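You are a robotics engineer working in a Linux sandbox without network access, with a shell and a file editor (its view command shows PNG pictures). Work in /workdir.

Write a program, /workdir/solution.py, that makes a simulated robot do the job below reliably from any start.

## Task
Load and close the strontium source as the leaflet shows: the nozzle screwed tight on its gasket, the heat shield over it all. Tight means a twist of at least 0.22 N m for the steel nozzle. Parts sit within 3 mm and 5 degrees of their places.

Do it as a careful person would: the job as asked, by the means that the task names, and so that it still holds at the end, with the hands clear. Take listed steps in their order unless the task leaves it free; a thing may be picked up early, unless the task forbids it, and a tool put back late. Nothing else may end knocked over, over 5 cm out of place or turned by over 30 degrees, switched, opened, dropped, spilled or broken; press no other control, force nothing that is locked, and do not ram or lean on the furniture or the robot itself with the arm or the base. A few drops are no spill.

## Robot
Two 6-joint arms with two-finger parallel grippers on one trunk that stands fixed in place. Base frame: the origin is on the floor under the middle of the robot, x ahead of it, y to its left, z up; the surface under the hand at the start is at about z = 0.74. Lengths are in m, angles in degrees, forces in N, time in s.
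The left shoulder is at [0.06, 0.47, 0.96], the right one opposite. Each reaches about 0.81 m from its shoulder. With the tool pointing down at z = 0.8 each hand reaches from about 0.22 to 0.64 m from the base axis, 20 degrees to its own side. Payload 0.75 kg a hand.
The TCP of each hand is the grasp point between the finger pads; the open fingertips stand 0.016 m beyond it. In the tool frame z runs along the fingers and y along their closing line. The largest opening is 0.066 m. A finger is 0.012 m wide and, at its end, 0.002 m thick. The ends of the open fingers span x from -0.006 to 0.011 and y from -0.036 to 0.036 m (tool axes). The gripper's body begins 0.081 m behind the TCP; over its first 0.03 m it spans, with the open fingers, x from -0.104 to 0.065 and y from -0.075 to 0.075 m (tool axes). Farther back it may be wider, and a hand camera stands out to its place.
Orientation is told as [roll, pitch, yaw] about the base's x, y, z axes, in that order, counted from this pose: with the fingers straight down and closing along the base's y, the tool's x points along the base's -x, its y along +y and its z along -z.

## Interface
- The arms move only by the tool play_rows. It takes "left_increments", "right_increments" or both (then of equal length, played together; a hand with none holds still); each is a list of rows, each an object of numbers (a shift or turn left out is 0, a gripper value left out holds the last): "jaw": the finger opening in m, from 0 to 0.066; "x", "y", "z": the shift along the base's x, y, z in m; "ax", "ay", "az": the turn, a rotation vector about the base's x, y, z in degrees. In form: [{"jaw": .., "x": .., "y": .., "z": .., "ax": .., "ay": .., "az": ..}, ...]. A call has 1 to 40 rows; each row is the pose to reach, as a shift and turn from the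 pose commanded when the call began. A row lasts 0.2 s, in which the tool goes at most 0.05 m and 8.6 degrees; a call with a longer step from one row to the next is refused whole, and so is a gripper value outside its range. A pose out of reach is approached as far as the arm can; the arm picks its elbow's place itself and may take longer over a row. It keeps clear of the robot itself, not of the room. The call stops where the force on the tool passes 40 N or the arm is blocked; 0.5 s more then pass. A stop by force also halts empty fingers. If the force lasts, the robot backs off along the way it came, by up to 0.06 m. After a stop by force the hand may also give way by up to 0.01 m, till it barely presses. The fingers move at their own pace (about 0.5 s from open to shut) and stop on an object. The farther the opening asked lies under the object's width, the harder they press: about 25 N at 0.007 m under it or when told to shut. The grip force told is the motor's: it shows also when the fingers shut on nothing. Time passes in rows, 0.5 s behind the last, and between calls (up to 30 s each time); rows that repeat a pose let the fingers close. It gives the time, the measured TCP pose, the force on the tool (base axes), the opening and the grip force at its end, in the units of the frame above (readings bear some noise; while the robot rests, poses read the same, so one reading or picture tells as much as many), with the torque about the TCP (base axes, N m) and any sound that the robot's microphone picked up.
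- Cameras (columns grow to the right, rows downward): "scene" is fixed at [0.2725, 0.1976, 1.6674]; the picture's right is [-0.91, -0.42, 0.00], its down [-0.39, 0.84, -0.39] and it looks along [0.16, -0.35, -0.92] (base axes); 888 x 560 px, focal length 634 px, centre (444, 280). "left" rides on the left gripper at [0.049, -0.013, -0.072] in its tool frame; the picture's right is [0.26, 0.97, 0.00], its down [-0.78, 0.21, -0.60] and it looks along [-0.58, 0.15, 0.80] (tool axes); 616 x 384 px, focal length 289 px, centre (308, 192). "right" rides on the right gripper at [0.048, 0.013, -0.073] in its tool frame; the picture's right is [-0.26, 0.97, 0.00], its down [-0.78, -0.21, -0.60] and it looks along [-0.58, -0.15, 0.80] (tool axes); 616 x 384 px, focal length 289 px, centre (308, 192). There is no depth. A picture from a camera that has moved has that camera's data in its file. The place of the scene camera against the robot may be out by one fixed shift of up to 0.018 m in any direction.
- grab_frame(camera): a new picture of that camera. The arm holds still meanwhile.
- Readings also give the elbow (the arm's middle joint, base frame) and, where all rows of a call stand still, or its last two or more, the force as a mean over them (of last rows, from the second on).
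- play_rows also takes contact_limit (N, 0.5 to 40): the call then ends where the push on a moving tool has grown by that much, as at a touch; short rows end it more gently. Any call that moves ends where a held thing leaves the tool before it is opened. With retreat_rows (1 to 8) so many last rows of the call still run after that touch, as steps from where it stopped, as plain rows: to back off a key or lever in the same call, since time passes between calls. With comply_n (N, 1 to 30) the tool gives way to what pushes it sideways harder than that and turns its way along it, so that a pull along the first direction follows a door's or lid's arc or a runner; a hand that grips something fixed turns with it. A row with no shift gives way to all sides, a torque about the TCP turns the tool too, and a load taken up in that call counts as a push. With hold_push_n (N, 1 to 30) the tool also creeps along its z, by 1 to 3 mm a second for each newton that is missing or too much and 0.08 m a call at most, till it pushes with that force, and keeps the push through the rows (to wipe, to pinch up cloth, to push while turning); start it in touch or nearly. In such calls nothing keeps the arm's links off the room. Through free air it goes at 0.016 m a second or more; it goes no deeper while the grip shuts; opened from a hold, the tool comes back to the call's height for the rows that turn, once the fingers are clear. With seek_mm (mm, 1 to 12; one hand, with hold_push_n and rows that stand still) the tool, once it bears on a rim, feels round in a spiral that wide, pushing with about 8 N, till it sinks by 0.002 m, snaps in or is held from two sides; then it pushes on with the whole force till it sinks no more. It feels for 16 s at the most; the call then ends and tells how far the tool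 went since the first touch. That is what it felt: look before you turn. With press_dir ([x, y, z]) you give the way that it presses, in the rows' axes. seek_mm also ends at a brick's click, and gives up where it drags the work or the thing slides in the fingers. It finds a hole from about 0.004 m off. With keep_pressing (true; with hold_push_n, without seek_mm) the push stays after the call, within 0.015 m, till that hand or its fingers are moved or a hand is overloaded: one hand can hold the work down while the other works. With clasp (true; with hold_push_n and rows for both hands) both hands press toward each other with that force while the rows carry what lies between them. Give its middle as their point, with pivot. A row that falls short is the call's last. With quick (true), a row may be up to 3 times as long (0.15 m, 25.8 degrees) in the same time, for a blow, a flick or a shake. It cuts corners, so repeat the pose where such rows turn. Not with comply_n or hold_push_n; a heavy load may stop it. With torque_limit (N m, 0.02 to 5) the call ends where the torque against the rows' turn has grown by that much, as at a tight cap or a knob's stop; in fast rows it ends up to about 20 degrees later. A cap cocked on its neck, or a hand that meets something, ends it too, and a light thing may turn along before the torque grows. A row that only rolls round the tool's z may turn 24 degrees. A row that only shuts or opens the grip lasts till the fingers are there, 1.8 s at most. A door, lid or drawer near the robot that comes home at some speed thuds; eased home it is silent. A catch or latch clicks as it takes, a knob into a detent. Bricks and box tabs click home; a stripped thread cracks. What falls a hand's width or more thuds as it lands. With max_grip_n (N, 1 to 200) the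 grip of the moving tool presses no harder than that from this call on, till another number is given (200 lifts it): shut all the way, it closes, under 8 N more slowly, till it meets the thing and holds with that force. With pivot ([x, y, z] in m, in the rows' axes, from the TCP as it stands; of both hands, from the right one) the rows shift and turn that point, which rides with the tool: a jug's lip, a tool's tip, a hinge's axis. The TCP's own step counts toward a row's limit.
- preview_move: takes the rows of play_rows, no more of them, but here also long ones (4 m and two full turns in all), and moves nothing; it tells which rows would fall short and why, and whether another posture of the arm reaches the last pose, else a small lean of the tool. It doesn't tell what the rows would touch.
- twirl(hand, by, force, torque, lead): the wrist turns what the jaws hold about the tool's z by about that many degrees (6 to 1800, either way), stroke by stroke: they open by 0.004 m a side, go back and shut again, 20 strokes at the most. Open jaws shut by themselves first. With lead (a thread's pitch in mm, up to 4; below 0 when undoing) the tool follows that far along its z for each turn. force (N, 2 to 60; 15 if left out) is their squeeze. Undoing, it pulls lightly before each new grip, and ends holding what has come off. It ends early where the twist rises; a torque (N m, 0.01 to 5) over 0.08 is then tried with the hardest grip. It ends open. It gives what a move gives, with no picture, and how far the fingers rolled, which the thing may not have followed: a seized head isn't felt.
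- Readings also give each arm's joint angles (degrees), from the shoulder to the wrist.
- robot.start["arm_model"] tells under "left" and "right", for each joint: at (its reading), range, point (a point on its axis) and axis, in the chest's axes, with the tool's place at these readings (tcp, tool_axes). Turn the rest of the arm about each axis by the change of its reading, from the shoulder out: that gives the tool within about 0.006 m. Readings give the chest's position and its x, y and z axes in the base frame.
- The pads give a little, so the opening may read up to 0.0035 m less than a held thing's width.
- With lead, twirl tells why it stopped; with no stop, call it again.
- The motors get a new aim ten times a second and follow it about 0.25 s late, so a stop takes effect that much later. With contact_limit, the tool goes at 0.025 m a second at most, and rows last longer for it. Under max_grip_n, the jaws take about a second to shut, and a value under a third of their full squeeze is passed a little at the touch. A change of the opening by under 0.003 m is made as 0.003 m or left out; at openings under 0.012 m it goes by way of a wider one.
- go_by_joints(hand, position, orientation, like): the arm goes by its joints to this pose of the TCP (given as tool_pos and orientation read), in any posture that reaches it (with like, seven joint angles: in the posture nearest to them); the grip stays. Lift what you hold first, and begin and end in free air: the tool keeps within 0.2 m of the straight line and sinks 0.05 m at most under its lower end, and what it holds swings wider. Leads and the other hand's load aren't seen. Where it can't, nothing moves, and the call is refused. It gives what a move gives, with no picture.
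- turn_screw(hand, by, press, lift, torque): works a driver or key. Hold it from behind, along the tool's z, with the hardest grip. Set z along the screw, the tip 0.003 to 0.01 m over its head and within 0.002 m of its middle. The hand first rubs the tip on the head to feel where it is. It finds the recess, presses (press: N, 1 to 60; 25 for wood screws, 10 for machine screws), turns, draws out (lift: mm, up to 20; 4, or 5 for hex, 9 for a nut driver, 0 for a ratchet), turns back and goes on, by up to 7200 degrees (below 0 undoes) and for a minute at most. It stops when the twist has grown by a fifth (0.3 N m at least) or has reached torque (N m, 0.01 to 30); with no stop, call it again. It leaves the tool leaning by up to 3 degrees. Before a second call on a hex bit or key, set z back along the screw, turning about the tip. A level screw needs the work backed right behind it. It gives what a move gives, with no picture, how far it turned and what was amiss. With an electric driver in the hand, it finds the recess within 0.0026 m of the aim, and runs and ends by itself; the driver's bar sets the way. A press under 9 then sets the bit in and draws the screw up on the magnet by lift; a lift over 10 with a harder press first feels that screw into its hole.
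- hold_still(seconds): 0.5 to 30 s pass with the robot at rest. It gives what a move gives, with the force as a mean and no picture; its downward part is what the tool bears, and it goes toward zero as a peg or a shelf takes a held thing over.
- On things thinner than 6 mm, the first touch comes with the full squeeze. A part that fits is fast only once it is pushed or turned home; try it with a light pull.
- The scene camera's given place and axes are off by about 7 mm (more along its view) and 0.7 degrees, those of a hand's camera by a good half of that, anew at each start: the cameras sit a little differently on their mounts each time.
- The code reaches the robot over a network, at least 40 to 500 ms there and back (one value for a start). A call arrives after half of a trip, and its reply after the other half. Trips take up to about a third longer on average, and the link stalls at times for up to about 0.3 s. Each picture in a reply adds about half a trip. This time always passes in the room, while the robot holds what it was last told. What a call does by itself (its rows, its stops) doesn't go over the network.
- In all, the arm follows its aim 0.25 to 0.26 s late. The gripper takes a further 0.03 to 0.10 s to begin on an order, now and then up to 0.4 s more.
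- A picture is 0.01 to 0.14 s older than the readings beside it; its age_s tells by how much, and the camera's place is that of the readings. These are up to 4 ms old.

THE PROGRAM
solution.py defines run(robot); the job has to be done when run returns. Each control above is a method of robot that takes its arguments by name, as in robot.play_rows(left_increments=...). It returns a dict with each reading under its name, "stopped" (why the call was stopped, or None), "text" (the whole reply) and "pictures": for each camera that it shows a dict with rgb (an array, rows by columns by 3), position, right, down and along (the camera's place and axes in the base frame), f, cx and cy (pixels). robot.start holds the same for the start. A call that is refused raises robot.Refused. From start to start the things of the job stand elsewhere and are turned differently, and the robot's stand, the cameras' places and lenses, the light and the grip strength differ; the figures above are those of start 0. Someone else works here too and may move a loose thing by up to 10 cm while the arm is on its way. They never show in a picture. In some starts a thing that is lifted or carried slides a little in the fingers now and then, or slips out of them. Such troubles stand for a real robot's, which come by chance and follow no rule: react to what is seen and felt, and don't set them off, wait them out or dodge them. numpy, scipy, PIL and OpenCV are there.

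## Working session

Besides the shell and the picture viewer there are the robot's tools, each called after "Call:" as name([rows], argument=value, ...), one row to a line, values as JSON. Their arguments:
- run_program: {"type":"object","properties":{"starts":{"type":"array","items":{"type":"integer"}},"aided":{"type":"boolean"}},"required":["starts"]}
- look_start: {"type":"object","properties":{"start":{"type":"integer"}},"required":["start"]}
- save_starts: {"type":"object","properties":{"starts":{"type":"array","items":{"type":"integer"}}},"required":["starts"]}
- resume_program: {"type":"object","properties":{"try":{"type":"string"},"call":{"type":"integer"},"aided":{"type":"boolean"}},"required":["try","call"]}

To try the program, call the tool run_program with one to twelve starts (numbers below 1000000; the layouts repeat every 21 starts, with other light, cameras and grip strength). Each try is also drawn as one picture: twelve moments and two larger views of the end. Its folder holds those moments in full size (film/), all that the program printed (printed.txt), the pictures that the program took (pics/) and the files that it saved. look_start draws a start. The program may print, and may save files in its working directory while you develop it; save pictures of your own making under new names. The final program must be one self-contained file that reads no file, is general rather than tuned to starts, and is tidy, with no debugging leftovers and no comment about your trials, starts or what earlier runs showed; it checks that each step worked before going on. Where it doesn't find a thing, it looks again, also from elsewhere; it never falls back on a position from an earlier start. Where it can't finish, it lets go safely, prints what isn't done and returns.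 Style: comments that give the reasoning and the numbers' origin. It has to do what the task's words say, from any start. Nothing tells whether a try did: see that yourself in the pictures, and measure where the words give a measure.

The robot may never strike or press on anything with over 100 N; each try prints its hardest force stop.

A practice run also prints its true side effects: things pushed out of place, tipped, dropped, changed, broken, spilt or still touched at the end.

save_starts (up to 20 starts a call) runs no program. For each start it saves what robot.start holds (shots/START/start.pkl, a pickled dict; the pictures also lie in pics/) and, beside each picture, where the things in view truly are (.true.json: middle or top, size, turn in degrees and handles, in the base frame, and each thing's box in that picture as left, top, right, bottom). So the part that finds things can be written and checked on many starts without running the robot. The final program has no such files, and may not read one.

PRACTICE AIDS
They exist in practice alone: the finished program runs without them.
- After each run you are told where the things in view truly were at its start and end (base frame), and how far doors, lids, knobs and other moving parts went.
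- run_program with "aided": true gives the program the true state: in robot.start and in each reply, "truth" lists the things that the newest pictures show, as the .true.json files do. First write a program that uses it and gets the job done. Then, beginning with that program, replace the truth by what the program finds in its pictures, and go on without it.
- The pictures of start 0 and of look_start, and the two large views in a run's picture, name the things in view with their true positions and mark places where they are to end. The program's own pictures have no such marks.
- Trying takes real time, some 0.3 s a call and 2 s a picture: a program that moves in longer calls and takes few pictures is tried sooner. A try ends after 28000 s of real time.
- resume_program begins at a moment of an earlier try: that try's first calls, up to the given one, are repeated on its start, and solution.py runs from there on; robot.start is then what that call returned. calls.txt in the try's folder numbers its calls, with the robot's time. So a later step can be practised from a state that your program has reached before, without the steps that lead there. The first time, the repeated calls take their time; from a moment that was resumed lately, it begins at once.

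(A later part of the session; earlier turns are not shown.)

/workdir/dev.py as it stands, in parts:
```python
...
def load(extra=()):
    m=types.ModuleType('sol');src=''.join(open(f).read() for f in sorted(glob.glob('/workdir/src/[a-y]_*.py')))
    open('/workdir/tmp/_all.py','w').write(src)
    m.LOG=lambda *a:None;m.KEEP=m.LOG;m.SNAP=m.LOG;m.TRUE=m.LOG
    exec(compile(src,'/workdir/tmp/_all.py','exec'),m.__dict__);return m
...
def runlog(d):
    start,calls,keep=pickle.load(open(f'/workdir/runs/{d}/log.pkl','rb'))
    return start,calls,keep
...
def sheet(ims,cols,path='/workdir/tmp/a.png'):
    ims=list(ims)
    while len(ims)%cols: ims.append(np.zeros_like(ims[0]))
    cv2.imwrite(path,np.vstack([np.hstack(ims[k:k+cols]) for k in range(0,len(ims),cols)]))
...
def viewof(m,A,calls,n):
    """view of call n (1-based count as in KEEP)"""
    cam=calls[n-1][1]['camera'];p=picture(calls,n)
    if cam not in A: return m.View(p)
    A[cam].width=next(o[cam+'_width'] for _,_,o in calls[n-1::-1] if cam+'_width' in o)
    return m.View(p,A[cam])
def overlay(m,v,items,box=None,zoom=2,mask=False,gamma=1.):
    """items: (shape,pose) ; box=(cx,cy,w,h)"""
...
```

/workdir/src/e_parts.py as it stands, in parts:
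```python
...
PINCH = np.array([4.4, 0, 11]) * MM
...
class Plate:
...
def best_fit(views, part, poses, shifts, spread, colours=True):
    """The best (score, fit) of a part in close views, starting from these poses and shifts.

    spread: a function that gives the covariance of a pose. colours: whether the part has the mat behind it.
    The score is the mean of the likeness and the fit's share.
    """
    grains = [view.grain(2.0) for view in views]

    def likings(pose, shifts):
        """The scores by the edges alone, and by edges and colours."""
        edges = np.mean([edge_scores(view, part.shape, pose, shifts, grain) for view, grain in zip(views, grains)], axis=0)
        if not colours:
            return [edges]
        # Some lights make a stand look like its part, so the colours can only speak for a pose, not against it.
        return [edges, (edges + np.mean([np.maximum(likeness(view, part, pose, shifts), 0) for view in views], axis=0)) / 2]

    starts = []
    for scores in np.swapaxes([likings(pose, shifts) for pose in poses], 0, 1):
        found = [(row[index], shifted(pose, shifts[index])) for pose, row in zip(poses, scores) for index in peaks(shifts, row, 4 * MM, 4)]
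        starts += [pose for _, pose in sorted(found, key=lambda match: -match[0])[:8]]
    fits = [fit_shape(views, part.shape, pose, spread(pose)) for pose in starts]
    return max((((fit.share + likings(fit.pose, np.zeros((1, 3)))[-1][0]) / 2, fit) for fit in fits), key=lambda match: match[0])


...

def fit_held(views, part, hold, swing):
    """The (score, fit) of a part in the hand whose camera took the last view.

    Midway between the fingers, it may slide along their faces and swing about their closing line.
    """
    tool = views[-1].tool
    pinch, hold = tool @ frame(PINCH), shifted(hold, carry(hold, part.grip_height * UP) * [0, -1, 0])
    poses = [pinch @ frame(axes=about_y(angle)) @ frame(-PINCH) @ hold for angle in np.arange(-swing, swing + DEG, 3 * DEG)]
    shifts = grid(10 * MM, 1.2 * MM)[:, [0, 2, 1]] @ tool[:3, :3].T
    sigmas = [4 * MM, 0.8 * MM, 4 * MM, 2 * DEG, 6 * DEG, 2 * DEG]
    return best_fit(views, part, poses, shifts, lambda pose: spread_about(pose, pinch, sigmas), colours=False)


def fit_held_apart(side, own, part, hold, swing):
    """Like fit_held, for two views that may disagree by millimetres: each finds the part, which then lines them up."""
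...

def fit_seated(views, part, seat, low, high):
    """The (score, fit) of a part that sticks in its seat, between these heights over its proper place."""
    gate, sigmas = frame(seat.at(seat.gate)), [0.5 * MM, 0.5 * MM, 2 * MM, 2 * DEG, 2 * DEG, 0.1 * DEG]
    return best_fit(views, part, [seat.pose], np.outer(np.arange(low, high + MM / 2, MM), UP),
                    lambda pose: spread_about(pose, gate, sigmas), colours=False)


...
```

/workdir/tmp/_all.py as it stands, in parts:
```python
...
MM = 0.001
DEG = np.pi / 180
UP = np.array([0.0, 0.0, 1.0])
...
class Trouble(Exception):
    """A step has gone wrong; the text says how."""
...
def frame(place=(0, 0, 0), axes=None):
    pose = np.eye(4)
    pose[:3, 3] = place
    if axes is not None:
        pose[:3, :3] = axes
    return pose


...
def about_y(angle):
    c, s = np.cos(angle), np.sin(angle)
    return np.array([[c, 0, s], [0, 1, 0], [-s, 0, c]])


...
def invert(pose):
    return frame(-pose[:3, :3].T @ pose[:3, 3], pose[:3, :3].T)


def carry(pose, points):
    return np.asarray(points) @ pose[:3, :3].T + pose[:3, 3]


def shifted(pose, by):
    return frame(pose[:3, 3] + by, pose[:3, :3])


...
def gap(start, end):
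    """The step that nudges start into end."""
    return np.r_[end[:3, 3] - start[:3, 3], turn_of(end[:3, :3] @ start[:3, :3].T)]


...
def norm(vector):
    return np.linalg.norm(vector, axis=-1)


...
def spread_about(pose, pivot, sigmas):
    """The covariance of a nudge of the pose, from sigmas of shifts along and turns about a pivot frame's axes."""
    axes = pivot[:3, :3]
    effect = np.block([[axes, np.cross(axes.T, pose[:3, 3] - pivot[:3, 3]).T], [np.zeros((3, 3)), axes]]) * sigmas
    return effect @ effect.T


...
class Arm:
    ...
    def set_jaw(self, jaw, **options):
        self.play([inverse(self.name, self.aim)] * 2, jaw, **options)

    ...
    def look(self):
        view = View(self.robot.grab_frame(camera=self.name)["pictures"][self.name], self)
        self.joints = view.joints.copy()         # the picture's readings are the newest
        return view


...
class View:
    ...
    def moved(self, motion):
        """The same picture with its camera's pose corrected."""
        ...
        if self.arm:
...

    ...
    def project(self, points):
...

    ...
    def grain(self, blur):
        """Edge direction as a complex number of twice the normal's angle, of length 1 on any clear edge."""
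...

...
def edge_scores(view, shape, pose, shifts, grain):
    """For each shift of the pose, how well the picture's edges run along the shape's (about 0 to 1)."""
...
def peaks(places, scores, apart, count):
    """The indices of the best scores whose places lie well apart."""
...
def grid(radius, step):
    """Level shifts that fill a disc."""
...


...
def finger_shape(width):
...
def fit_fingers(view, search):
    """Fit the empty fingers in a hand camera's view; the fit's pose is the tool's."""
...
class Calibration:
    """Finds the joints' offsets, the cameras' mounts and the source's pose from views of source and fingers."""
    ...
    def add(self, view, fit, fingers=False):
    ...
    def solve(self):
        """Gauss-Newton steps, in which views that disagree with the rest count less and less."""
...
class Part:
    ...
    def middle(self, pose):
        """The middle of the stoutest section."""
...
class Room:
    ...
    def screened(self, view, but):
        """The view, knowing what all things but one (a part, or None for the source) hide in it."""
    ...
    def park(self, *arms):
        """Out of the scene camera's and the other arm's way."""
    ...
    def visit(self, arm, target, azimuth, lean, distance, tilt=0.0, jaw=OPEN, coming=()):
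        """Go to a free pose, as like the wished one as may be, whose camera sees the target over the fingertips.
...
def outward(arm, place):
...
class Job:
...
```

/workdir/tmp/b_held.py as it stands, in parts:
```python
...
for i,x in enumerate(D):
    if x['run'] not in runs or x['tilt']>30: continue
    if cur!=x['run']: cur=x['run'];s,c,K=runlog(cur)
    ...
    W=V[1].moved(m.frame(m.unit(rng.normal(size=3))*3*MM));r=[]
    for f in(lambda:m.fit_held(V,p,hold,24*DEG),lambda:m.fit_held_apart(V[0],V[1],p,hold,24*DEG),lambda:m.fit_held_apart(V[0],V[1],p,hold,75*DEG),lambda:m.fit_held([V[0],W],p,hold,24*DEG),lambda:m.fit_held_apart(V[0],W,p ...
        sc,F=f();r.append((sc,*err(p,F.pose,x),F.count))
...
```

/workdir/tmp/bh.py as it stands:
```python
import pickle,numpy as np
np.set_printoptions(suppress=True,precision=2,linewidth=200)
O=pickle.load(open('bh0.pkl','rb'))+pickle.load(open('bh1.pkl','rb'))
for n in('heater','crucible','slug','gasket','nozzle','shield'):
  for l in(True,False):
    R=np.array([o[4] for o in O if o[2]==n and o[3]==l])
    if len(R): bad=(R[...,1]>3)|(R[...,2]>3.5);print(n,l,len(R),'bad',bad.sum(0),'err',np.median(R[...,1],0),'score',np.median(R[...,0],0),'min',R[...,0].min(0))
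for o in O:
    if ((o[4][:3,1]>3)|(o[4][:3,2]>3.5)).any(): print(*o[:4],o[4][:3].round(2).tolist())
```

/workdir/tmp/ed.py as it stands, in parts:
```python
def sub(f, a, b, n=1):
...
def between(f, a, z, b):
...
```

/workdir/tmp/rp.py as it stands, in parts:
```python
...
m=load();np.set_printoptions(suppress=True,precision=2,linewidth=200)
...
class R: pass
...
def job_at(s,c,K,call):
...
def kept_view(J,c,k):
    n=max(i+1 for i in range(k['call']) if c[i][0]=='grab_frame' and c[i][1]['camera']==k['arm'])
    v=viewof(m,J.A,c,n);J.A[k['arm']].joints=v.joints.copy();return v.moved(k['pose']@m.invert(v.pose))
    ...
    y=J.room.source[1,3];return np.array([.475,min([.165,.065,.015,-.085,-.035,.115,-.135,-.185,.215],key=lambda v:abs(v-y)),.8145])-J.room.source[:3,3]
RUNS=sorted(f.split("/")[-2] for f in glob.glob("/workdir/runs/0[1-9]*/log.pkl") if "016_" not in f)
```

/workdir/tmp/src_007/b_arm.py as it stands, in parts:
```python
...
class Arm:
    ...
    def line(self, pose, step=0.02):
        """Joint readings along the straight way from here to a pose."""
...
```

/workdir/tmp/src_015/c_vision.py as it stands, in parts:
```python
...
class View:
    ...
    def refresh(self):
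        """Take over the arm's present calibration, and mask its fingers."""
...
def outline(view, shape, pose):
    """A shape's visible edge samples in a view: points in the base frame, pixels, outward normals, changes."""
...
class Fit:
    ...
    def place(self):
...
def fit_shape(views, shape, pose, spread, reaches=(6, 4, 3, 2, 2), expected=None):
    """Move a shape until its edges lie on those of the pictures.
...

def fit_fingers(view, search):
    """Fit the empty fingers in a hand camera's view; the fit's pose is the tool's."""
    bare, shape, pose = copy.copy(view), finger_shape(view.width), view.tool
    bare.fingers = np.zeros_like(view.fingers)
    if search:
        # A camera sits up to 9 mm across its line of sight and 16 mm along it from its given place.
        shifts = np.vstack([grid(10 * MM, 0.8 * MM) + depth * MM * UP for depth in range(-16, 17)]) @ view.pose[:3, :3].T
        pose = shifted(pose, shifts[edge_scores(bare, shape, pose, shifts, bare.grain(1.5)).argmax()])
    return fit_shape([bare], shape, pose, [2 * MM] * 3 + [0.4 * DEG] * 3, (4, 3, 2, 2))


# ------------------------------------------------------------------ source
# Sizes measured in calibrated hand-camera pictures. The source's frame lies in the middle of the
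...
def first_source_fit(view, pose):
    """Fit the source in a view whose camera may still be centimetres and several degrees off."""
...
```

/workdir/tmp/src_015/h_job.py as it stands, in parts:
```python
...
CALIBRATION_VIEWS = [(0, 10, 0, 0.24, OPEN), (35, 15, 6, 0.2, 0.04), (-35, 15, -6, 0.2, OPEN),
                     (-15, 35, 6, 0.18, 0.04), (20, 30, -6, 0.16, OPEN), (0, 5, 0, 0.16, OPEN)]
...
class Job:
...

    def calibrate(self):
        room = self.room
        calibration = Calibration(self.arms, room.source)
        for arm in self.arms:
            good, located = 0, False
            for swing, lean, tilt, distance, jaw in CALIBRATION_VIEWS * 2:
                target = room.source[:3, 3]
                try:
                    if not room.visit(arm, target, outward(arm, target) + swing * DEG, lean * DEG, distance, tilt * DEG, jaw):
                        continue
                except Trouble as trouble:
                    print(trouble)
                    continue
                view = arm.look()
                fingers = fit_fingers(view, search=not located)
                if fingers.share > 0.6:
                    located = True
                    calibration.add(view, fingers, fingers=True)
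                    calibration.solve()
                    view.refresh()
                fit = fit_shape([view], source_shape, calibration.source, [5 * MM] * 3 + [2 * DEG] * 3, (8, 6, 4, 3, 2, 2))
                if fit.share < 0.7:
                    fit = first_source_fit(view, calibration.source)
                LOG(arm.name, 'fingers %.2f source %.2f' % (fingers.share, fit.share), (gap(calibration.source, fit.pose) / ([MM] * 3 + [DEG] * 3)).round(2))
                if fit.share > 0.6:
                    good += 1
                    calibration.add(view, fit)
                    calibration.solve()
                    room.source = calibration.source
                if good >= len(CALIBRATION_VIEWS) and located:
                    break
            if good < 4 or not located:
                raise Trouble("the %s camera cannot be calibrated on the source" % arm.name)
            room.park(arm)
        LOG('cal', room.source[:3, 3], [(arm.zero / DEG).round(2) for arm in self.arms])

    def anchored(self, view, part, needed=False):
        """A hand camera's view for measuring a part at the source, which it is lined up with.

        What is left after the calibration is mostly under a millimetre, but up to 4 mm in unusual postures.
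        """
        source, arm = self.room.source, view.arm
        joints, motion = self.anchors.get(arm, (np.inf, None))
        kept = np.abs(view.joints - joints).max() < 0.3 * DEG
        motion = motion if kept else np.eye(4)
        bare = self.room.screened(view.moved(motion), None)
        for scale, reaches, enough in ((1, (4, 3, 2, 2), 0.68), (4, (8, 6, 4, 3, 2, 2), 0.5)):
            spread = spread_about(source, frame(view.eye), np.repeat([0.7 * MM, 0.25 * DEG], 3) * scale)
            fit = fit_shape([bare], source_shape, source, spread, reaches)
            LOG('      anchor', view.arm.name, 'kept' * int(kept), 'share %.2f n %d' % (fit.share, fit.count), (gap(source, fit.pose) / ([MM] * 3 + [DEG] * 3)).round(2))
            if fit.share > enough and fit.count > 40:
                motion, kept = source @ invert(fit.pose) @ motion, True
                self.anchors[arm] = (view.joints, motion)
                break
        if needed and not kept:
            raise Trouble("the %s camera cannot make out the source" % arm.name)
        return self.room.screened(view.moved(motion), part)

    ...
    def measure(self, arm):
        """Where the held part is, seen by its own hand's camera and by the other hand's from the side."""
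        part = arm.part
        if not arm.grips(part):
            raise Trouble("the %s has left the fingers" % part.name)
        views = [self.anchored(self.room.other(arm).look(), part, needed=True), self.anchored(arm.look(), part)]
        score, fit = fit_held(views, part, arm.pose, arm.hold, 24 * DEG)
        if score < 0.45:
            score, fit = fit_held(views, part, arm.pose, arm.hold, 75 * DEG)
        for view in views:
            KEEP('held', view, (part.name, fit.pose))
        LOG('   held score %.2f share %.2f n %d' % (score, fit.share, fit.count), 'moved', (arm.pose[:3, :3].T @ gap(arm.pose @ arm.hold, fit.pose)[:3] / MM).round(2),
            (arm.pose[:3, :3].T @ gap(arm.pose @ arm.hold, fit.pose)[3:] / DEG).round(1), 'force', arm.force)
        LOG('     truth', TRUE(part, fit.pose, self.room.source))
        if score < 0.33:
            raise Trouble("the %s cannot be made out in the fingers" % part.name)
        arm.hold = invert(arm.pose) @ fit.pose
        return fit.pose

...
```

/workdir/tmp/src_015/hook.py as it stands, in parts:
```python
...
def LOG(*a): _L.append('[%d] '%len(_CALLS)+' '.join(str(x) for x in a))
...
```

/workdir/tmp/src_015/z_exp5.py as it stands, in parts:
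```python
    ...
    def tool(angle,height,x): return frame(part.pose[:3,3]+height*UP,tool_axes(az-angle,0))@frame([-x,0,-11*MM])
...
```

```bash
cd /workdir/tmp; cat > e1.py <<'E'
from ed import *
between('e_parts.py','def fit_held(','def fit_seated(','''def fit_held(side, own, part, hold, swing, play=0.0):
    """The (score, fit) of a held part, seen from the side and by its own hand's camera.

    Midway between the fingers, it may slide along their faces and swing about their closing line.
    play: by how much the hand may truly be elsewhere than its view says.
    """
    hold = shifted(hold, carry(hold, part.grip_height * UP) * [0, -1, 0])
    poses = [own.tool @ frame(PINCH, about_y(angle)) @ frame(-PINCH) @ hold for angle in np.arange(-swing, swing + DEG, 3 * DEG)]
    shifts = grid(10 * MM, 1.2 * MM)[:, [0, 2, 1]] @ own.tool[:3, :3].T
    if play:
        errors, grains = grid(play, 1 * MM) @ side.pose[:3, :3].T, (own.grain(2.0), side.grain(2.0))
        scores = [edge_scores(own, part.shape, pose, shifts, grains[0])[:, None]
                  + edge_scores(side, part.shape, pose, np.vstack(shifts[:, None] + errors), grains[1]).reshape(len(shifts), -1)
                  for pose in poses]
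        error = frame(errors[(np.max(scores, (0, 1)) - 0.05 * (norm(errors) / play) ** 2).argmax()])
        own, poses = own.moved(error), [error @ pose for pose in poses]
    pinch, sigmas = own.tool @ frame(PINCH), [4 * MM, 0.8 * MM, 4 * MM, 2 * DEG, 6 * DEG, 2 * DEG]
    return best_fit([side, own], part, poses, shifts, lambda pose: spread_about(pose, pinch, sigmas), colours=False)


''')
E
python3 e1.py; python3 - <<'E'
s=open('b_held.py').read()
a=s.index('for f in(');b=s.index(':\n',a)
s=s[:a]+'for f in(lambda:m.fit_held(*V,p,hold,24*DEG),lambda:m.fit_held(*V,p,hold,24*DEG,5*MM),lambda:m.fit_held(*V,p,hold,75*DEG),lambda:m.fit_held(V[0],W,p,hold,24*DEG),lambda:m.fit_held(V[0],W,p,hold,24*DEG,5*MM))'+s[b:]
open('b_held.py','w').write(s)
E
time (OMP_NUM_THREADS=1 python3 b_held.py 0 & OMP_NUM_THREADS=1 python3 b_held.py 1; wait); python3 bh.py
```

```text
heater True 39 bad [ 0  0  0 15  8] err [1.04 0.96 1.04 2.69 1.88] score [0.53 0.52 0.53 0.48 0.53] min [0.45 0.45 0.45 0.36 0.41]
heater False 7 bad [6 5 6 5 6] err [4.45 3.76 4.45 3.94 4.47] score [0.31 0.31 0.31 0.31 0.32] min [0.22 0.25 0.22 0.22 0.25]
crucible True 16 bad [0 0 0 5 8] err [1.45 2.09 1.49 2.31 2.86] score [0.6  0.59 0.6  0.49 0.57] min [0.49 0.46 0.49 0.43 0.41]
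slug True 10 bad [0 0 0 5 1] err [1.24 1.18 1.24 3.13 2.61] score [0.54 0.54 0.54 0.49 0.56] min [0.48 0.45 0.48 0.43 0.5 ]
slug False 2 bad [0 0 0 0 1] err [0.94 1.01 0.94 2.13 2.67] score [0.52 0.52 0.52 0.48 0.47] min [0.5  0.5  0.5  0.46 0.45]
gasket True 7 bad [1 1 2 3 2] err [1.37 1.24 1.37 2.48 1.66] score [0.5  0.53 0.5  0.49 0.49] min [0.42 0.42 0.42 0.4  0.43]
nozzle False 3 bad [0 0 0 0 0] err [1.14 1.13 1.14 1.69 1.25] score [0.5  0.51 0.5  0.51 0.5 ] min [0.49 0.5  0.49 0.4  0.47]
shield False 3 bad [0 0 0 2 1] err [1.81 2.04 1.81 3.23 2.46] score [0.55 0.58 0.55 0.45 0.57] min [0.53 0.55 0.53 0.38 0.55]
015_start19 45 heater False [[0.24, 3.41, 1.4, 126.0], [0.26, 3.18, 0.14, 126.0], [0.24, 3.41, 1.4, 126.0]]
015_start19 52 heater False [[0.31, 4.45, 0.71, 121.0], [0.34, 5.03, 0.3, 118.0], [0.31, 4.45, 0.71, 121.0]]
015_start19 59 heater False [[0.32, 3.86, 1.15, 132.0], [0.33, 2.2, 1.27, 129.0], [0.32, 3.86, 1.15, 132.0]]
015_start19 72 heater False [[0.31, 6.09, 0.1, 121.0], [0.31, 5.52, 1.59, 120.0], [0.31, 6.09, 0.1, 121.0]]
015_start19 79 heater False [[0.22, 5.6, 1.56, 119.0], [0.25, 3.99, 0.07, 122.0], [0.22, 5.6, 1.56, 119.0]]
015_start19 86 heater False [[0.31, 5.51, 0.33, 119.0], [0.31, 3.76, 0.48, 128.0], [0.31, 5.51, 0.33, 119.0]]
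012_start3 224 gasket True [[0.49, 2.09, 0.74, 143.0], [0.48, 1.72, 0.54, 148.0], [0.48, 11.9, 67.19, 153.0]]
012_start3 249 gasket True [[0.5, 8.78, 5.25, 33.0], [0.53, 8.15, 0.81, 30.0], [0.5, 8.78, 5.25, 33.0]]
real	4m44.210s
user	7m13.777s
sys	0m2.637s
```

```bash
cd /workdir/tmp; cat > t_v.py <<'E'
from rp import *
D=[x for x in pickle.load(open('held.pkl','rb')) if x['run']=='015_start19'][:3];s,c,K=runlog('015_start19');ims=[]
for x in D:
    J=job_at(s,c,K,x['k'][1]['call']);p=J.P[x['name']];arm=J.A[x['k'][1]['arm']];p.pose=None;arm.part,arm.hold=p,m.invert(arm.pose)@x['fit']
    V=[J.room.screened(kept_view(J,c,k),p) for k in x['k']];P=m.frame(x['centre']-p.length/2*UP)
    print('true in tool',m.carry(m.invert(arm.pose),m.carry(P,p.grip_height*UP))/MM,arm.zero/DEG,m.gap(arm.given_mount,arm.mount)/([MM]*3+[DEG]*3))
    for v in V:
        sc,f=m.best_fit([v],p,[P],m.grid(7*MM,.7*MM)@v.pose[:3,:3].T,lambda q:m.spread_about(q,m.frame(p.middle(q)),[3*MM]*3+[3*DEG]*3),colours=False)
        print(v.arm.name,'%.2f %.2f %d'%(sc,f.share,f.count),m.gap(P,f.pose)/([MM]*3+[DEG]*3),m.carry(m.invert(arm.pose),m.carry(f.pose,p.grip_height*UP))/MM)
        q=v.project(m.carry(P,p.length/2*UP));w=110 if v is V[0] else 200
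        for it in([],[(p.shape,f.pose)]): ims.append(overlay(m,v,it,(q[0],q[1],w,w),325/w+1e-6,True,.7)[:325,:325])
sheet(ims,4)
E
python3 t_v.py
```

```text
true in tool [ 7.14  4.16 12.88] [ 0.49 -1.3   1.07 -3.92 -1.69 -0.71] [0.23 7.53 3.51 0.37 0.78 0.8 ]
right 0.39 0.55 67 [ 0.85  1.33  1.01  2.22 -0.46  0.  ] [ 6.22  4.57 12.34]
left 0.45 0.57 63 [ 0.07 -3.31  3.49 -2.94 -1.36 -0.01] [ 4.39  2.86 10.67]
true in tool [ 6.51  4.31 12.32] [ 0.49 -1.3   1.07 -3.92 -1.69 -0.71] [0.23 7.53 3.51 0.37 0.78 0.8 ]
right 0.40 0.55 65 [-1.51 -4.08  2.65 -2.37 -0.4   0.07] [ 3.68  1.74 11.19]
left 0.42 0.51 63 [-0.35 -2.    2.72 -1.29 -1.07 -0.01] [ 4.39  2.89 10.53]
true in tool [ 7.01  4.14 12.32] [ 0.49 -1.3   1.07 -3.92 -1.69 -0.71] [0.23 7.53 3.51 0.37 0.78 0.8 ]
right 0.52 0.71 69 [ 1.87 -0.91  0.25 -1.34 -0.59 -0.03] [ 6.44  5.5  12.45]
left 0.47 0.60 63 [ 0.52 -3.49  3.09 -3.07 -1.91 -0.  ] [ 4.42  2.86 10.52]
```

View /workdir/tmp/a.png

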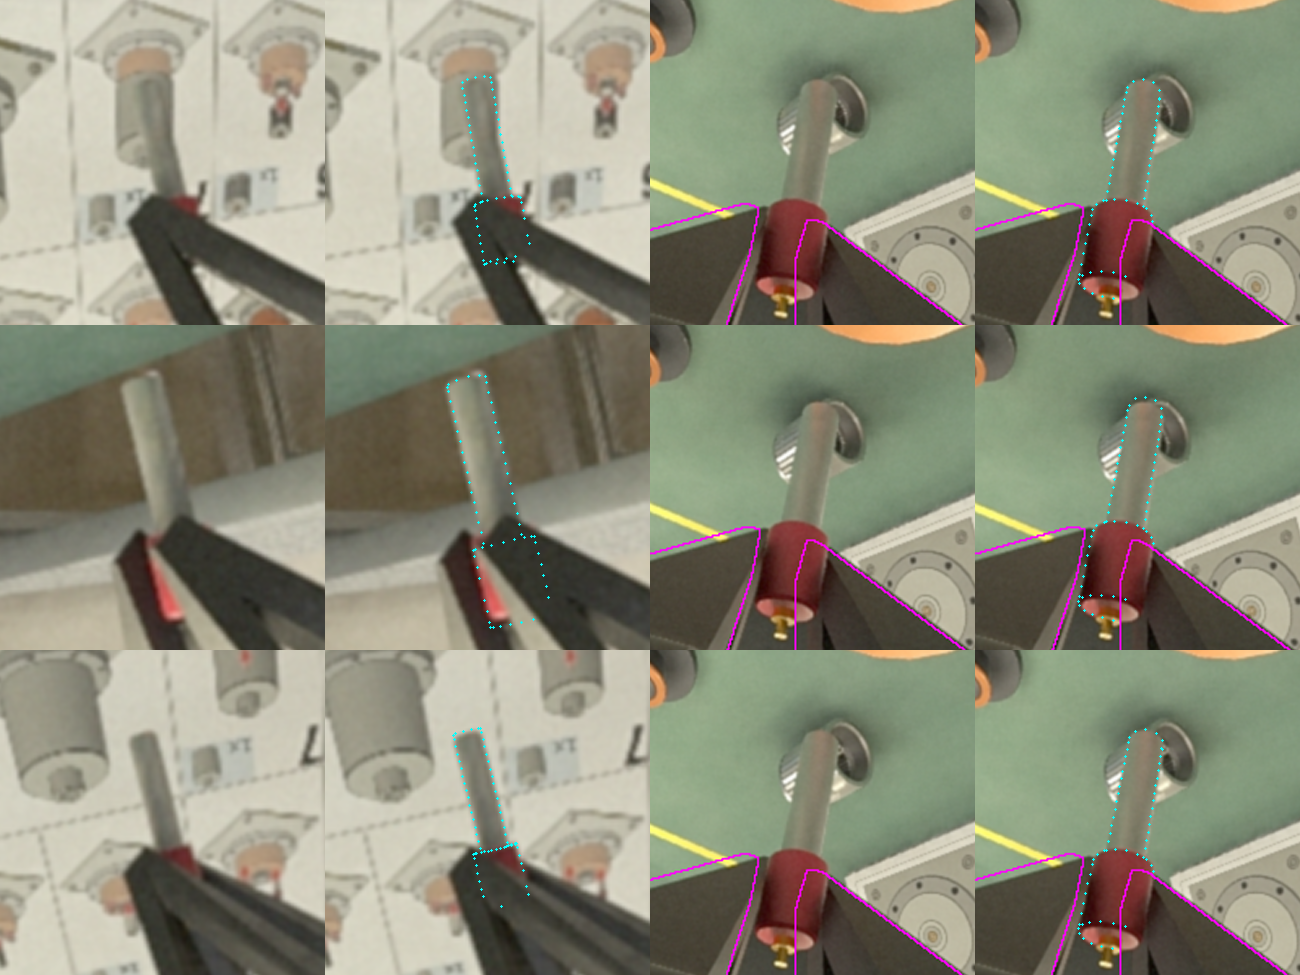

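```bash
cd /workdir/tmp; cat > t_v.py <<'E'
from rp import *
s,c,K=runlog('015_start19');ims=[];J=job_at(s,c,K,40)
for n in(7,9,11,36,45):
    v=viewof(m,J.A,c,n);f=m.fit_fingers(v,False);f2=m.fit_fingers(v,True)
    print(n,v.width,'%.2f'%f.share,v.tool[:3,:3].T@m.gap(v.tool,f.pose)[:3]/MM,'%.2f'%f2.share,v.tool[:3,:3].T@m.gap(v.tool,f2.pose)[:3]/MM)
    ims.append(overlay(m,v,[(m.finger_shape(v.width),v.tool)],(308,200,430,230),1.5,True,.6))
v=viewof(m,J.A,c,22);ims.append(overlay(m,v,[(m.finger_shape(v.width),v.tool)],(308,200,430,230),1.5,True,.6))
sheet(ims,2)
for d in RUNS:
    s,c,K=runlog(d);J=job_at(s,c,K,40);H=[]
    for k in K:
        if k['tag']=='held' and m.norm(k['tool'][:3,3]-k['extra'][1][:3,3])<.07+.06*(k['extra'][0]=='shield'): H.append((k['arm'][0],round(m.carry(m.invert(k['tool'])@k['extra'][1],J.P[k['extra'][0]].grip_height*UP)[1]/MM,1)))
    print(d,[ (m.gap(a.given_mount,a.mount)[:3]/MM).round(1).tolist() for a in J.arms],' '.join('%s%s'%h for h in H))
E
python3 t_v.py
```

```text
7 0.0659 0.85 [-0.   -0.55 -0.19] 0.85 [-0.   -0.55 -0.18]
9 0.04 0.83 [0.08 0.51 0.18] 0.88 [-2.83  2.67  8.21]
11 0.0659 0.85 [-0.   -0.56 -0.19] 0.85 [-0.01 -0.56 -0.19]
36 0.0659 0.85 [-0.02 -0.57 -0.12] 0.80 [-2.97  2.52  7.62]
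45 0.0108 0.40 [0.14 1.39 0.24] 0.77 [ 0.97  1.58 -1.28]
010_start11 [[-3.2, 0.4, 7.5], [-6.3, -1.3, 1.5]] r0.0 r-0.0 r-0.0 l0.0 l0.0 l0.1
010_start16 [[4.0, 1.3, -4.1], [0.1, 0.4, -2.0]] l0.0 l-0.1 l-0.0 l-0.1 l-0.0 l-0.1 l0.1 l-0.1 l-0.1 l-0.1 l-0.1 l-0.1 l-0.0 l-0.6
010_start2 [[3.6, 5.1, -3.0], [5.9, -0.4, -9.9]] l0.1 l0.2 l0.2 l0.1 l0.0 l-0.0 l0.1 l0.0 l0.0 r-7.1 l0.8Traceback (most recent call last):
  File "/workdir/tmp/t_v.py", line 10, in <module>
    s,c,K=runlog(d);J=job_at(s,c,K,40);H=[]
                      ~~~~~~^^^^^^^^^^
  File "/workdir/tmp/rp.py", line 16, in job_at
    r=R();r.start=s;J=m.Job(r)
                      ~~~~~^^^
  File "/workdir/tmp/_all.py", line 1482, in __init__
    self.arms = [Arm(robot, name) for name in SIDE]
                 ~~~^^^^^^^^^^^^^
  File "/workdir/tmp/_all.py", line 227, in __init__
    self.given_mount = invert(self.pose) @ View(robot.start["pictures"][name]).pose
                                                ~~~~~~~~~~~~~~~~~~~~~~~^^^^^^
KeyError: 'left'
```

View /workdir/tmp/a.png

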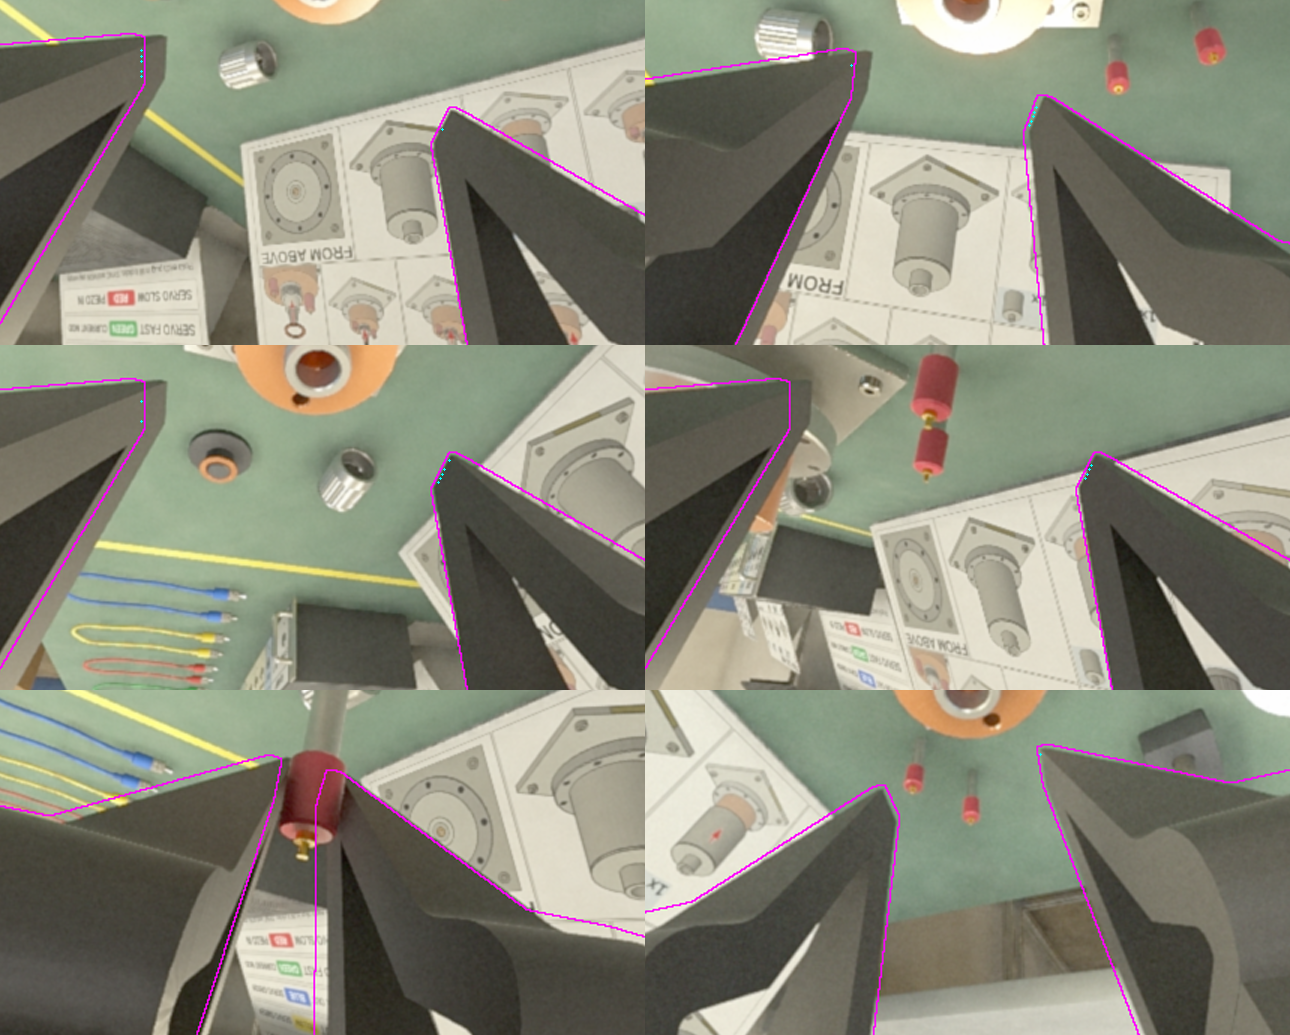

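```bash
cd /workdir/tmp; sed -i 's/if "016_" not in f)/if "016_" not in f and "011_" not in f)/' rp.py; cat > t_v.py <<'E'
from rp import *
import copy
shifts=np.vstack([m.grid(10*MM,.8*MM)+d*MM*UP for d in range(-16,17)])
for d in RUNS+['007_start%d'%i for i in(11,14,16,2,6)]:
    s,c,K=runlog(d);r=R();r.start=s;J=m.Job(r);A={a.name:a for a in J.arms}
    for name in A:
        N=[i+1 for i,x in enumerate(c[:33]) if x[0]=='grab_frame' and x[1]['camera']==name][:6];S=[];W=[]
        for n in N:
            v=viewof(m,A,c,n);v.fingers=np.zeros_like(v.fingers);W.append(round(v.width/MM))
            S.append(m.edge_scores(v,m.finger_shape(v.width),v.tool,shifts@v.pose[:3,:3].T,v.grain(1.5)))
        t=''
        for q in(S[0],np.mean(S[:2],0),np.mean(S,0)):
            p=m.peaks(shifts,q,4*MM,2);t+=' | %s %.2f/%.2f'%((shifts[p[0]]/MM).round(1),*q[p])
        print(d,name[0],W[:2],t)
E
python3 t_v.py
```

```text
010_start11 l [66, 40]  | [ 0.   2.4 -8. ] 0.64/0.43 | [ 0.   2.4 -8. ] 0.62/0.38 | [ 0.   2.4 -8. ] 0.60/0.36
010_start11 r [66, 40]  | [-0.8 -4.  -5. ] 0.50/0.43 | [-0.8 -4.  -5. ] 0.49/0.38 | [-0.8 -4.  -5. ] 0.49/0.38
010_start16 l [66, 40]  | [-2.4  0.8  5. ] 0.64/0.48 | [-2.4  0.8  5. ] 0.65/0.41 | [-2.4  0.8  5. ] 0.66/0.43
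010_start16 r [66, 40]  | [0. 0. 1.] 0.58/0.48 | [0. 0. 1.] 0.57/0.45 | [0. 0. 1.] 0.60/0.46
010_start2 l [66, 40]  | [-6.4 -0.8  4. ] 0.71/0.53 | [-6.4 -0.8  4. ] 0.73/0.50 | [-6.4 -0.8  4. ] 0.72/0.50
010_start2 r [66, 40]  | [ 2.4 -0.8 11. ] 0.56/0.49 | [ 2.4 -0.8 11. ] 0.55/0.43 | [ 2.4 -0.8 11. ] 0.57/0.43
012_start3 l [66, 40]  | [-1.6 -1.6  5. ] 0.63/0.48 | [-1.6 -1.6  5. ] 0.63/0.44 | [-1.6 -1.6  5. ] 0.63/0.43
012_start3 r [66, 40]  | [-2.4  0.   4. ] 0.55/0.47 | [-2.4  0.   4. ] 0.55/0.44 | [-2.4  0.   4. ] 0.56/0.44
012_start7 l [66, 40]  | [-2.4 -3.2  3. ] 0.63/0.48 | [-2.4 -3.2  3. ] 0.62/0.46 | [-2.4 -3.2  3. ] 0.64/0.48
012_start7 r [66, 40]  | [ 1.6 -3.2 -3. ] 0.56/0.45 | [ 1.6 -2.4 -5. ] 0.51/0.38 | [ 1.6 -2.4 -5. ] 0.52/0.36Traceback (most recent call last):
  File "/workdir/tmp/t_v.py", line 12, in <module>
    for q in(S[0],np.mean(S[:2],0),np.mean(S,0)):
             ~^^^
IndexError: list index out of range
```

```bash
cd /workdir/tmp; sed -i 's/and "011_" not in f)/and "011_" not in f and "013_" not in f)/' rp.py; sed -i "s/^for d in RUNS+/for d in RUNS[-2:]+/" t_v.py; python3 t_v.py
```

```text
014_start11 l [66, 40]  | [ 0.   2.4 -8. ] 0.64/0.43 | [ 0.   2.4 -8. ] 0.62/0.38 | [ 0.   2.4 -8. ] 0.60/0.36
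014_start11 r [66, 40]  | [-0.8 -4.  -5. ] 0.49/0.40 | [-0.8 -4.  -5. ] 0.48/0.37 | [-0.8 -4.  -5. ] 0.48/0.38
015_start19 l [66, 40]  | [-6.4  2.4 -4. ] 0.51/0.50 | [-4.8  0.   5. ] 0.53/0.41 | [-4.8  0.   5. ] 0.53/0.45
015_start19 r [66, 40]  | [ 0.  0. 12.] 0.55/0.53 | [ 0.  0. 12.] 0.55/0.48 | [ 0.  0. 12.] 0.59/0.50
007_start11 l [66, 40]  | [ 0.   2.4 -8. ] 0.64/0.43 | [ 0.   2.4 -8. ] 0.63/0.38 | [ 0.   2.4 -8. ] 0.61/0.37
007_start11 r [66, 40]  | [-0.8 -4.  -5. ] 0.50/0.44 | [-0.8 -4.  -5. ] 0.49/0.38 | [-0.8 -4.  -5. ] 0.48/0.38
007_start14 l [66, 40]  | [-4.   0.8  6. ] 0.56/0.49 | [-4.   0.8  6. ] 0.56/0.43 | [-4.8  0.8  7. ] 0.56/0.45
007_start14 r [66, 40]  | [-1.6 -0.8 -4. ] 0.45/0.44 | [-0.8 -0.8 -4. ] 0.45/0.41 | [-0.8 -0.8 -4. ] 0.46/0.41
007_start16 l [66, 40]  | [-2.4  0.8  5. ] 0.64/0.48 | [-2.4  0.8  5. ] 0.65/0.41 | [-2.4  0.8  5. ] 0.66/0.43
007_start16 r [66, 40]  | [0. 0. 1.] 0.58/0.48 | [0. 0. 1.] 0.58/0.45 | [0. 0. 1.] 0.61/0.47
007_start2 l [66, 40]  | [-6.4 -0.8  4. ] 0.72/0.53 | [-6.4 -0.8  4. ] 0.73/0.50 | [-6.4 -0.8  4. ] 0.72/0.50
007_start2 r [66, 40]  | [ 2.4 -0.8 11. ] 0.57/0.49 | [ 2.4 -0.8 11. ] 0.56/0.43 | [ 2.4 -0.8 11. ] 0.58/0.43
007_start6 l [66, 40]  | [-0.8 -3.2 -3. ] 0.60/0.46 | [-0.8 -3.2 -3. ] 0.62/0.40 | [-0.8 -3.2 -3. ] 0.58/0.39
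007_start6 r [66, 40]  | [-2.4 -1.6 -5. ] 0.55/0.44 | [-2.4 -1.6 -5. ] 0.55/0.39 | [-2.4 -1.6 -5. ] 0.58/0.39
```

```bash
cd /workdir/tmp; cat > e1.py <<'E'
from ed import *
between('e_parts.py','def fit_held(','def fit_seated(','''def fit_held(views, part, hold, swing):
    """The (score, fit) of a part in the hand whose camera took the last view.

    Midway between the fingers, it may slide along their faces and swing about their closing line.
    """
    tool = views[-1].tool
    pinch, hold = tool @ frame(PINCH), shifted(hold, carry(hold, part.grip_height * UP) * [0, -1, 0])
    poses = [pinch @ frame(axes=about_y(angle)) @ frame(-PINCH) @ hold for angle in np.arange(-swing, swing + DEG, 3 * DEG)]
    shifts = grid(10 * MM, 1.2 * MM)[:, [0, 2, 1]] @ tool[:3, :3].T
    sigmas = [4 * MM, 0.8 * MM, 4 * MM, 2 * DEG, 6 * DEG, 2 * DEG]
    return best_fit(views, part, poses, shifts, lambda pose: spread_about(pose, pinch, sigmas), colours=False)


''')
sub('e_parts.py','''    return max((((fit.share + likings(fit.pose, np.zeros((1, 3)))[-1][0]) / 2, fit) for fit in fits), key=lambda match: match[0])
''','''    # A pose that is mostly hidden must not win with the few edges that it has left.
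    enough = 1 + 0.8 * np.median([sum(len(outline(view, part.shape, pose)[0]) for view in views) for pose in poses])
    return max((((fit.share + likings(fit.pose, np.zeros((1, 3)))[-1][0]) / 2 * min(fit.count / enough, 1), fit) for fit in fits),
               key=lambda match: match[0])
''')
between('c_vision.py','def fit_fingers(','# ------------------------------------------------------------------ source','''def unmasked(view):
    view = copy.copy(view)
    view.fingers = np.zeros_like(view.fingers)
    return view


def find_mount(views):
    """A hand camera's rough pose in the tool frame, from views of the empty fingers.

    It sits up to 9 mm across its line of sight and 16 mm along it from its given place. At any one opening
    other edges of the fingers fit nearly as well as their outline, so the views must be at several.
    """
    shifts = np.vstack([grid(10 * MM, 0.8 * MM) + depth * MM * UP for depth in range(-16, 17)])
    scores = sum(edge_scores(view, finger_shape(view.width), view.tool, shifts @ view.pose[:3, :3].T, view.grain(1.5))
                 for view in map(unmasked, views))
    return views[0].arm.mount @ frame(-shifts[scores.argmax()])


def fit_fingers(view):
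    """Fit the empty fingers in a hand camera's view; the fit's pose is the tool's."""
    return fit_shape([unmasked(view)], finger_shape(view.width), view.tool, [2 * MM] * 3 + [0.4 * DEG] * 3, (4, 3, 2, 2))


''')
between('h_job.py','    def calibrate(self):','    def anchored(','''    def calibrate(self):
        room = self.room
        calibration = Calibration(self.arms, room.source)
        for arm in self.arms:
            good, located = 0, False
            for swing, lean, tilt, distance, jaw in CALIBRATION_VIEWS * 2:
                target = room.source[:3, 3]
                try:
                    if not room.visit(arm, target, outward(arm, target) + swing * DEG, lean * DEG, distance, tilt * DEG, jaw):
                        continue
                    views = [arm.look()]
                    if not located:
                        for opening in (0.04, 0.014):
                            arm.set_jaw(opening)
                            views.append(arm.look())
                        arm.mount = find_mount(views)
                except Trouble as trouble:
                    print(trouble)
                    continue
                for view in views:
                    view.refresh()
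                    fingers = fit_fingers(view)
                    LOG(arm.name, 'fingers %.2f' % fingers.share, (gap(view.tool, fingers.pose)[:3] / MM).round(2))
                    if fingers.share > 0.6:
                        located = True
                        calibration.add(view, fingers, fingers=True)
                        calibration.solve()
                view = views[0]
                view.refresh()
                fit = fit_shape([view], source_shape, calibration.source, [5 * MM] * 3 + [2 * DEG] * 3, (8, 6, 4, 3, 2, 2))
                if fit.share < 0.7:
                    fit = first_source_fit(view, calibration.source)
                LOG(arm.name, 'source %.2f' % fit.share, (gap(calibration.source, fit.pose) / ([MM] * 3 + [DEG] * 3)).round(2))
                if fit.share > 0.6:
                    good += 1
                    calibration.add(view, fit)
                    calibration.solve()
                    room.source = calibration.source
                if good >= len(CALIBRATION_VIEWS) and located:
                    break
            if good < 4 or not located:
                raise Trouble("the %s camera cannot be calibrated on the source" % arm.name)
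            room.park(arm)
        LOG('cal', room.source[:3, 3], [(arm.zero / DEG).round(2) for arm in self.arms])

''')
sub('h_job.py','''        score, fit = fit_held(views, part, arm.pose, arm.hold, 24 * DEG)
        if score < 0.45:
            score, fit = fit_held(views, part, arm.pose, arm.hold, 75 * DEG)
''','''        score, fit = fit_held(views, part, arm.hold, 24 * DEG)
        if score < 0.45:
            # It seldom swings farther, so such a fit has to be clearly better.
            wide = fit_held(views, part, arm.hold, 75 * DEG)
            score, fit = wide if wide[0] > max(score + 0.08, 0.42) else (score, fit)
''')
E
python3 e1.py; python3 - <<'E'
s=open('b_held.py').read()
a=s.index('for f in(');b=s.index(':\n',a)
s=s[:a]+'for f in(lambda:m.fit_held(V,p,hold,24*DEG),lambda:m.fit_held(V,p,hold,75*DEG))'+s[b:]
s=s.replace("x['tilt']>30","x['tilt']>30 or x['run']=='015_start19'")
open('b_held.py','w').write(s)
E
time (OMP_NUM_THREADS=1 python3 b_held.py 0 & OMP_NUM_THREADS=1 python3 b_held.py 1; wait); python3 bh.py
```

```text
heater True 39 bad [0 0] err [1.04 1.04] score [0.53 0.53] min [0.45 0.45]
heater False 1 bad [0 0] err [1.39 1.39] score [0.48 0.48] min [0.48 0.48]
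crucible True 16 bad [0 0] err [1.45 1.49] score [0.6 0.6] min [0.49 0.49]
slug True 10 bad [0 0] err [1.21 1.24] score [0.54 0.54] min [0.48 0.48]
slug False 2 bad [0 0] err [0.94 0.94] score [0.52 0.52] min [0.5 0.5]
gasket True 7 bad [1 2] err [1.37 1.37] score [0.49 0.49] min [0.41 0.42]
nozzle False 3 bad [0 0] err [1.14 1.14] score [0.5 0.5] min [0.49 0.49]
shield False 3 bad [0 0] err [1.81 1.81] score [0.55 0.55] min [0.53 0.53]
012_start3 224 gasket True [[0.49, 2.09, 0.74, 143.0], [0.48, 11.9, 67.19, 153.0]]
012_start3 249 gasket True [[0.41, 8.11, 1.18, 64.0], [0.46, 9.55, 5.81, 53.0]]
real	0m48.771s
user	1m9.151s
sys	0m0.268s
```

```bash
cd /workdir/tmp; cat > t_v.py <<'E'
from rp import *
D=[x for x in pickle.load(open('held.pkl','rb')) if x['run']=='012_start3' and x['name']=='gasket'][-2:];s,c,K=runlog('012_start3');ims=[]
for x in D:
    J=job_at(s,c,K,x['k'][1]['call']);p=J.P[x['name']];arm=J.A[x['k'][1]['arm']];p.pose=None;arm.part,arm.hold=p,m.invert(arm.pose)@x['fit']
    V=[J.room.screened(kept_view(J,c,k),p) for k in x['k']];P=m.frame(x['centre']-p.length/2*UP);print(x['k'][1]['call'],x['centre'],x['tilt'],[q.pose[:3,3] for q in J.seated],J.room.source[:3,3])
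    for v in V:
        q=v.project(m.carry(P,p.length/2*UP));w=110 if v is V[0] else 200
        for it in([],[(p.shape,P)]): ims.append(overlay(m,v,it,(q[0],q[1],w,w),325/w+1e-6,True,.7)[:325,:325])
sheet(ims,4)
E
python3 t_v.py
```

```text
230 [ 0.48 -0.03  0.85] 2 [array([ 0.48, -0.06,  0.78]), array([ 0.48, -0.  ,  0.78]), array([ 0.48, -0.03,  0.79]), array([ 0.48, -0.03,  0.8 ])] [ 0.48 -0.03  0.81]
249 [ 0.48 -0.03  0.83] 1 [array([ 0.48, -0.06,  0.78]), array([ 0.48, -0.  ,  0.78]), array([ 0.48, -0.03,  0.79]), array([ 0.48, -0.03,  0.8 ])] [ 0.48 -0.03  0.81]
```

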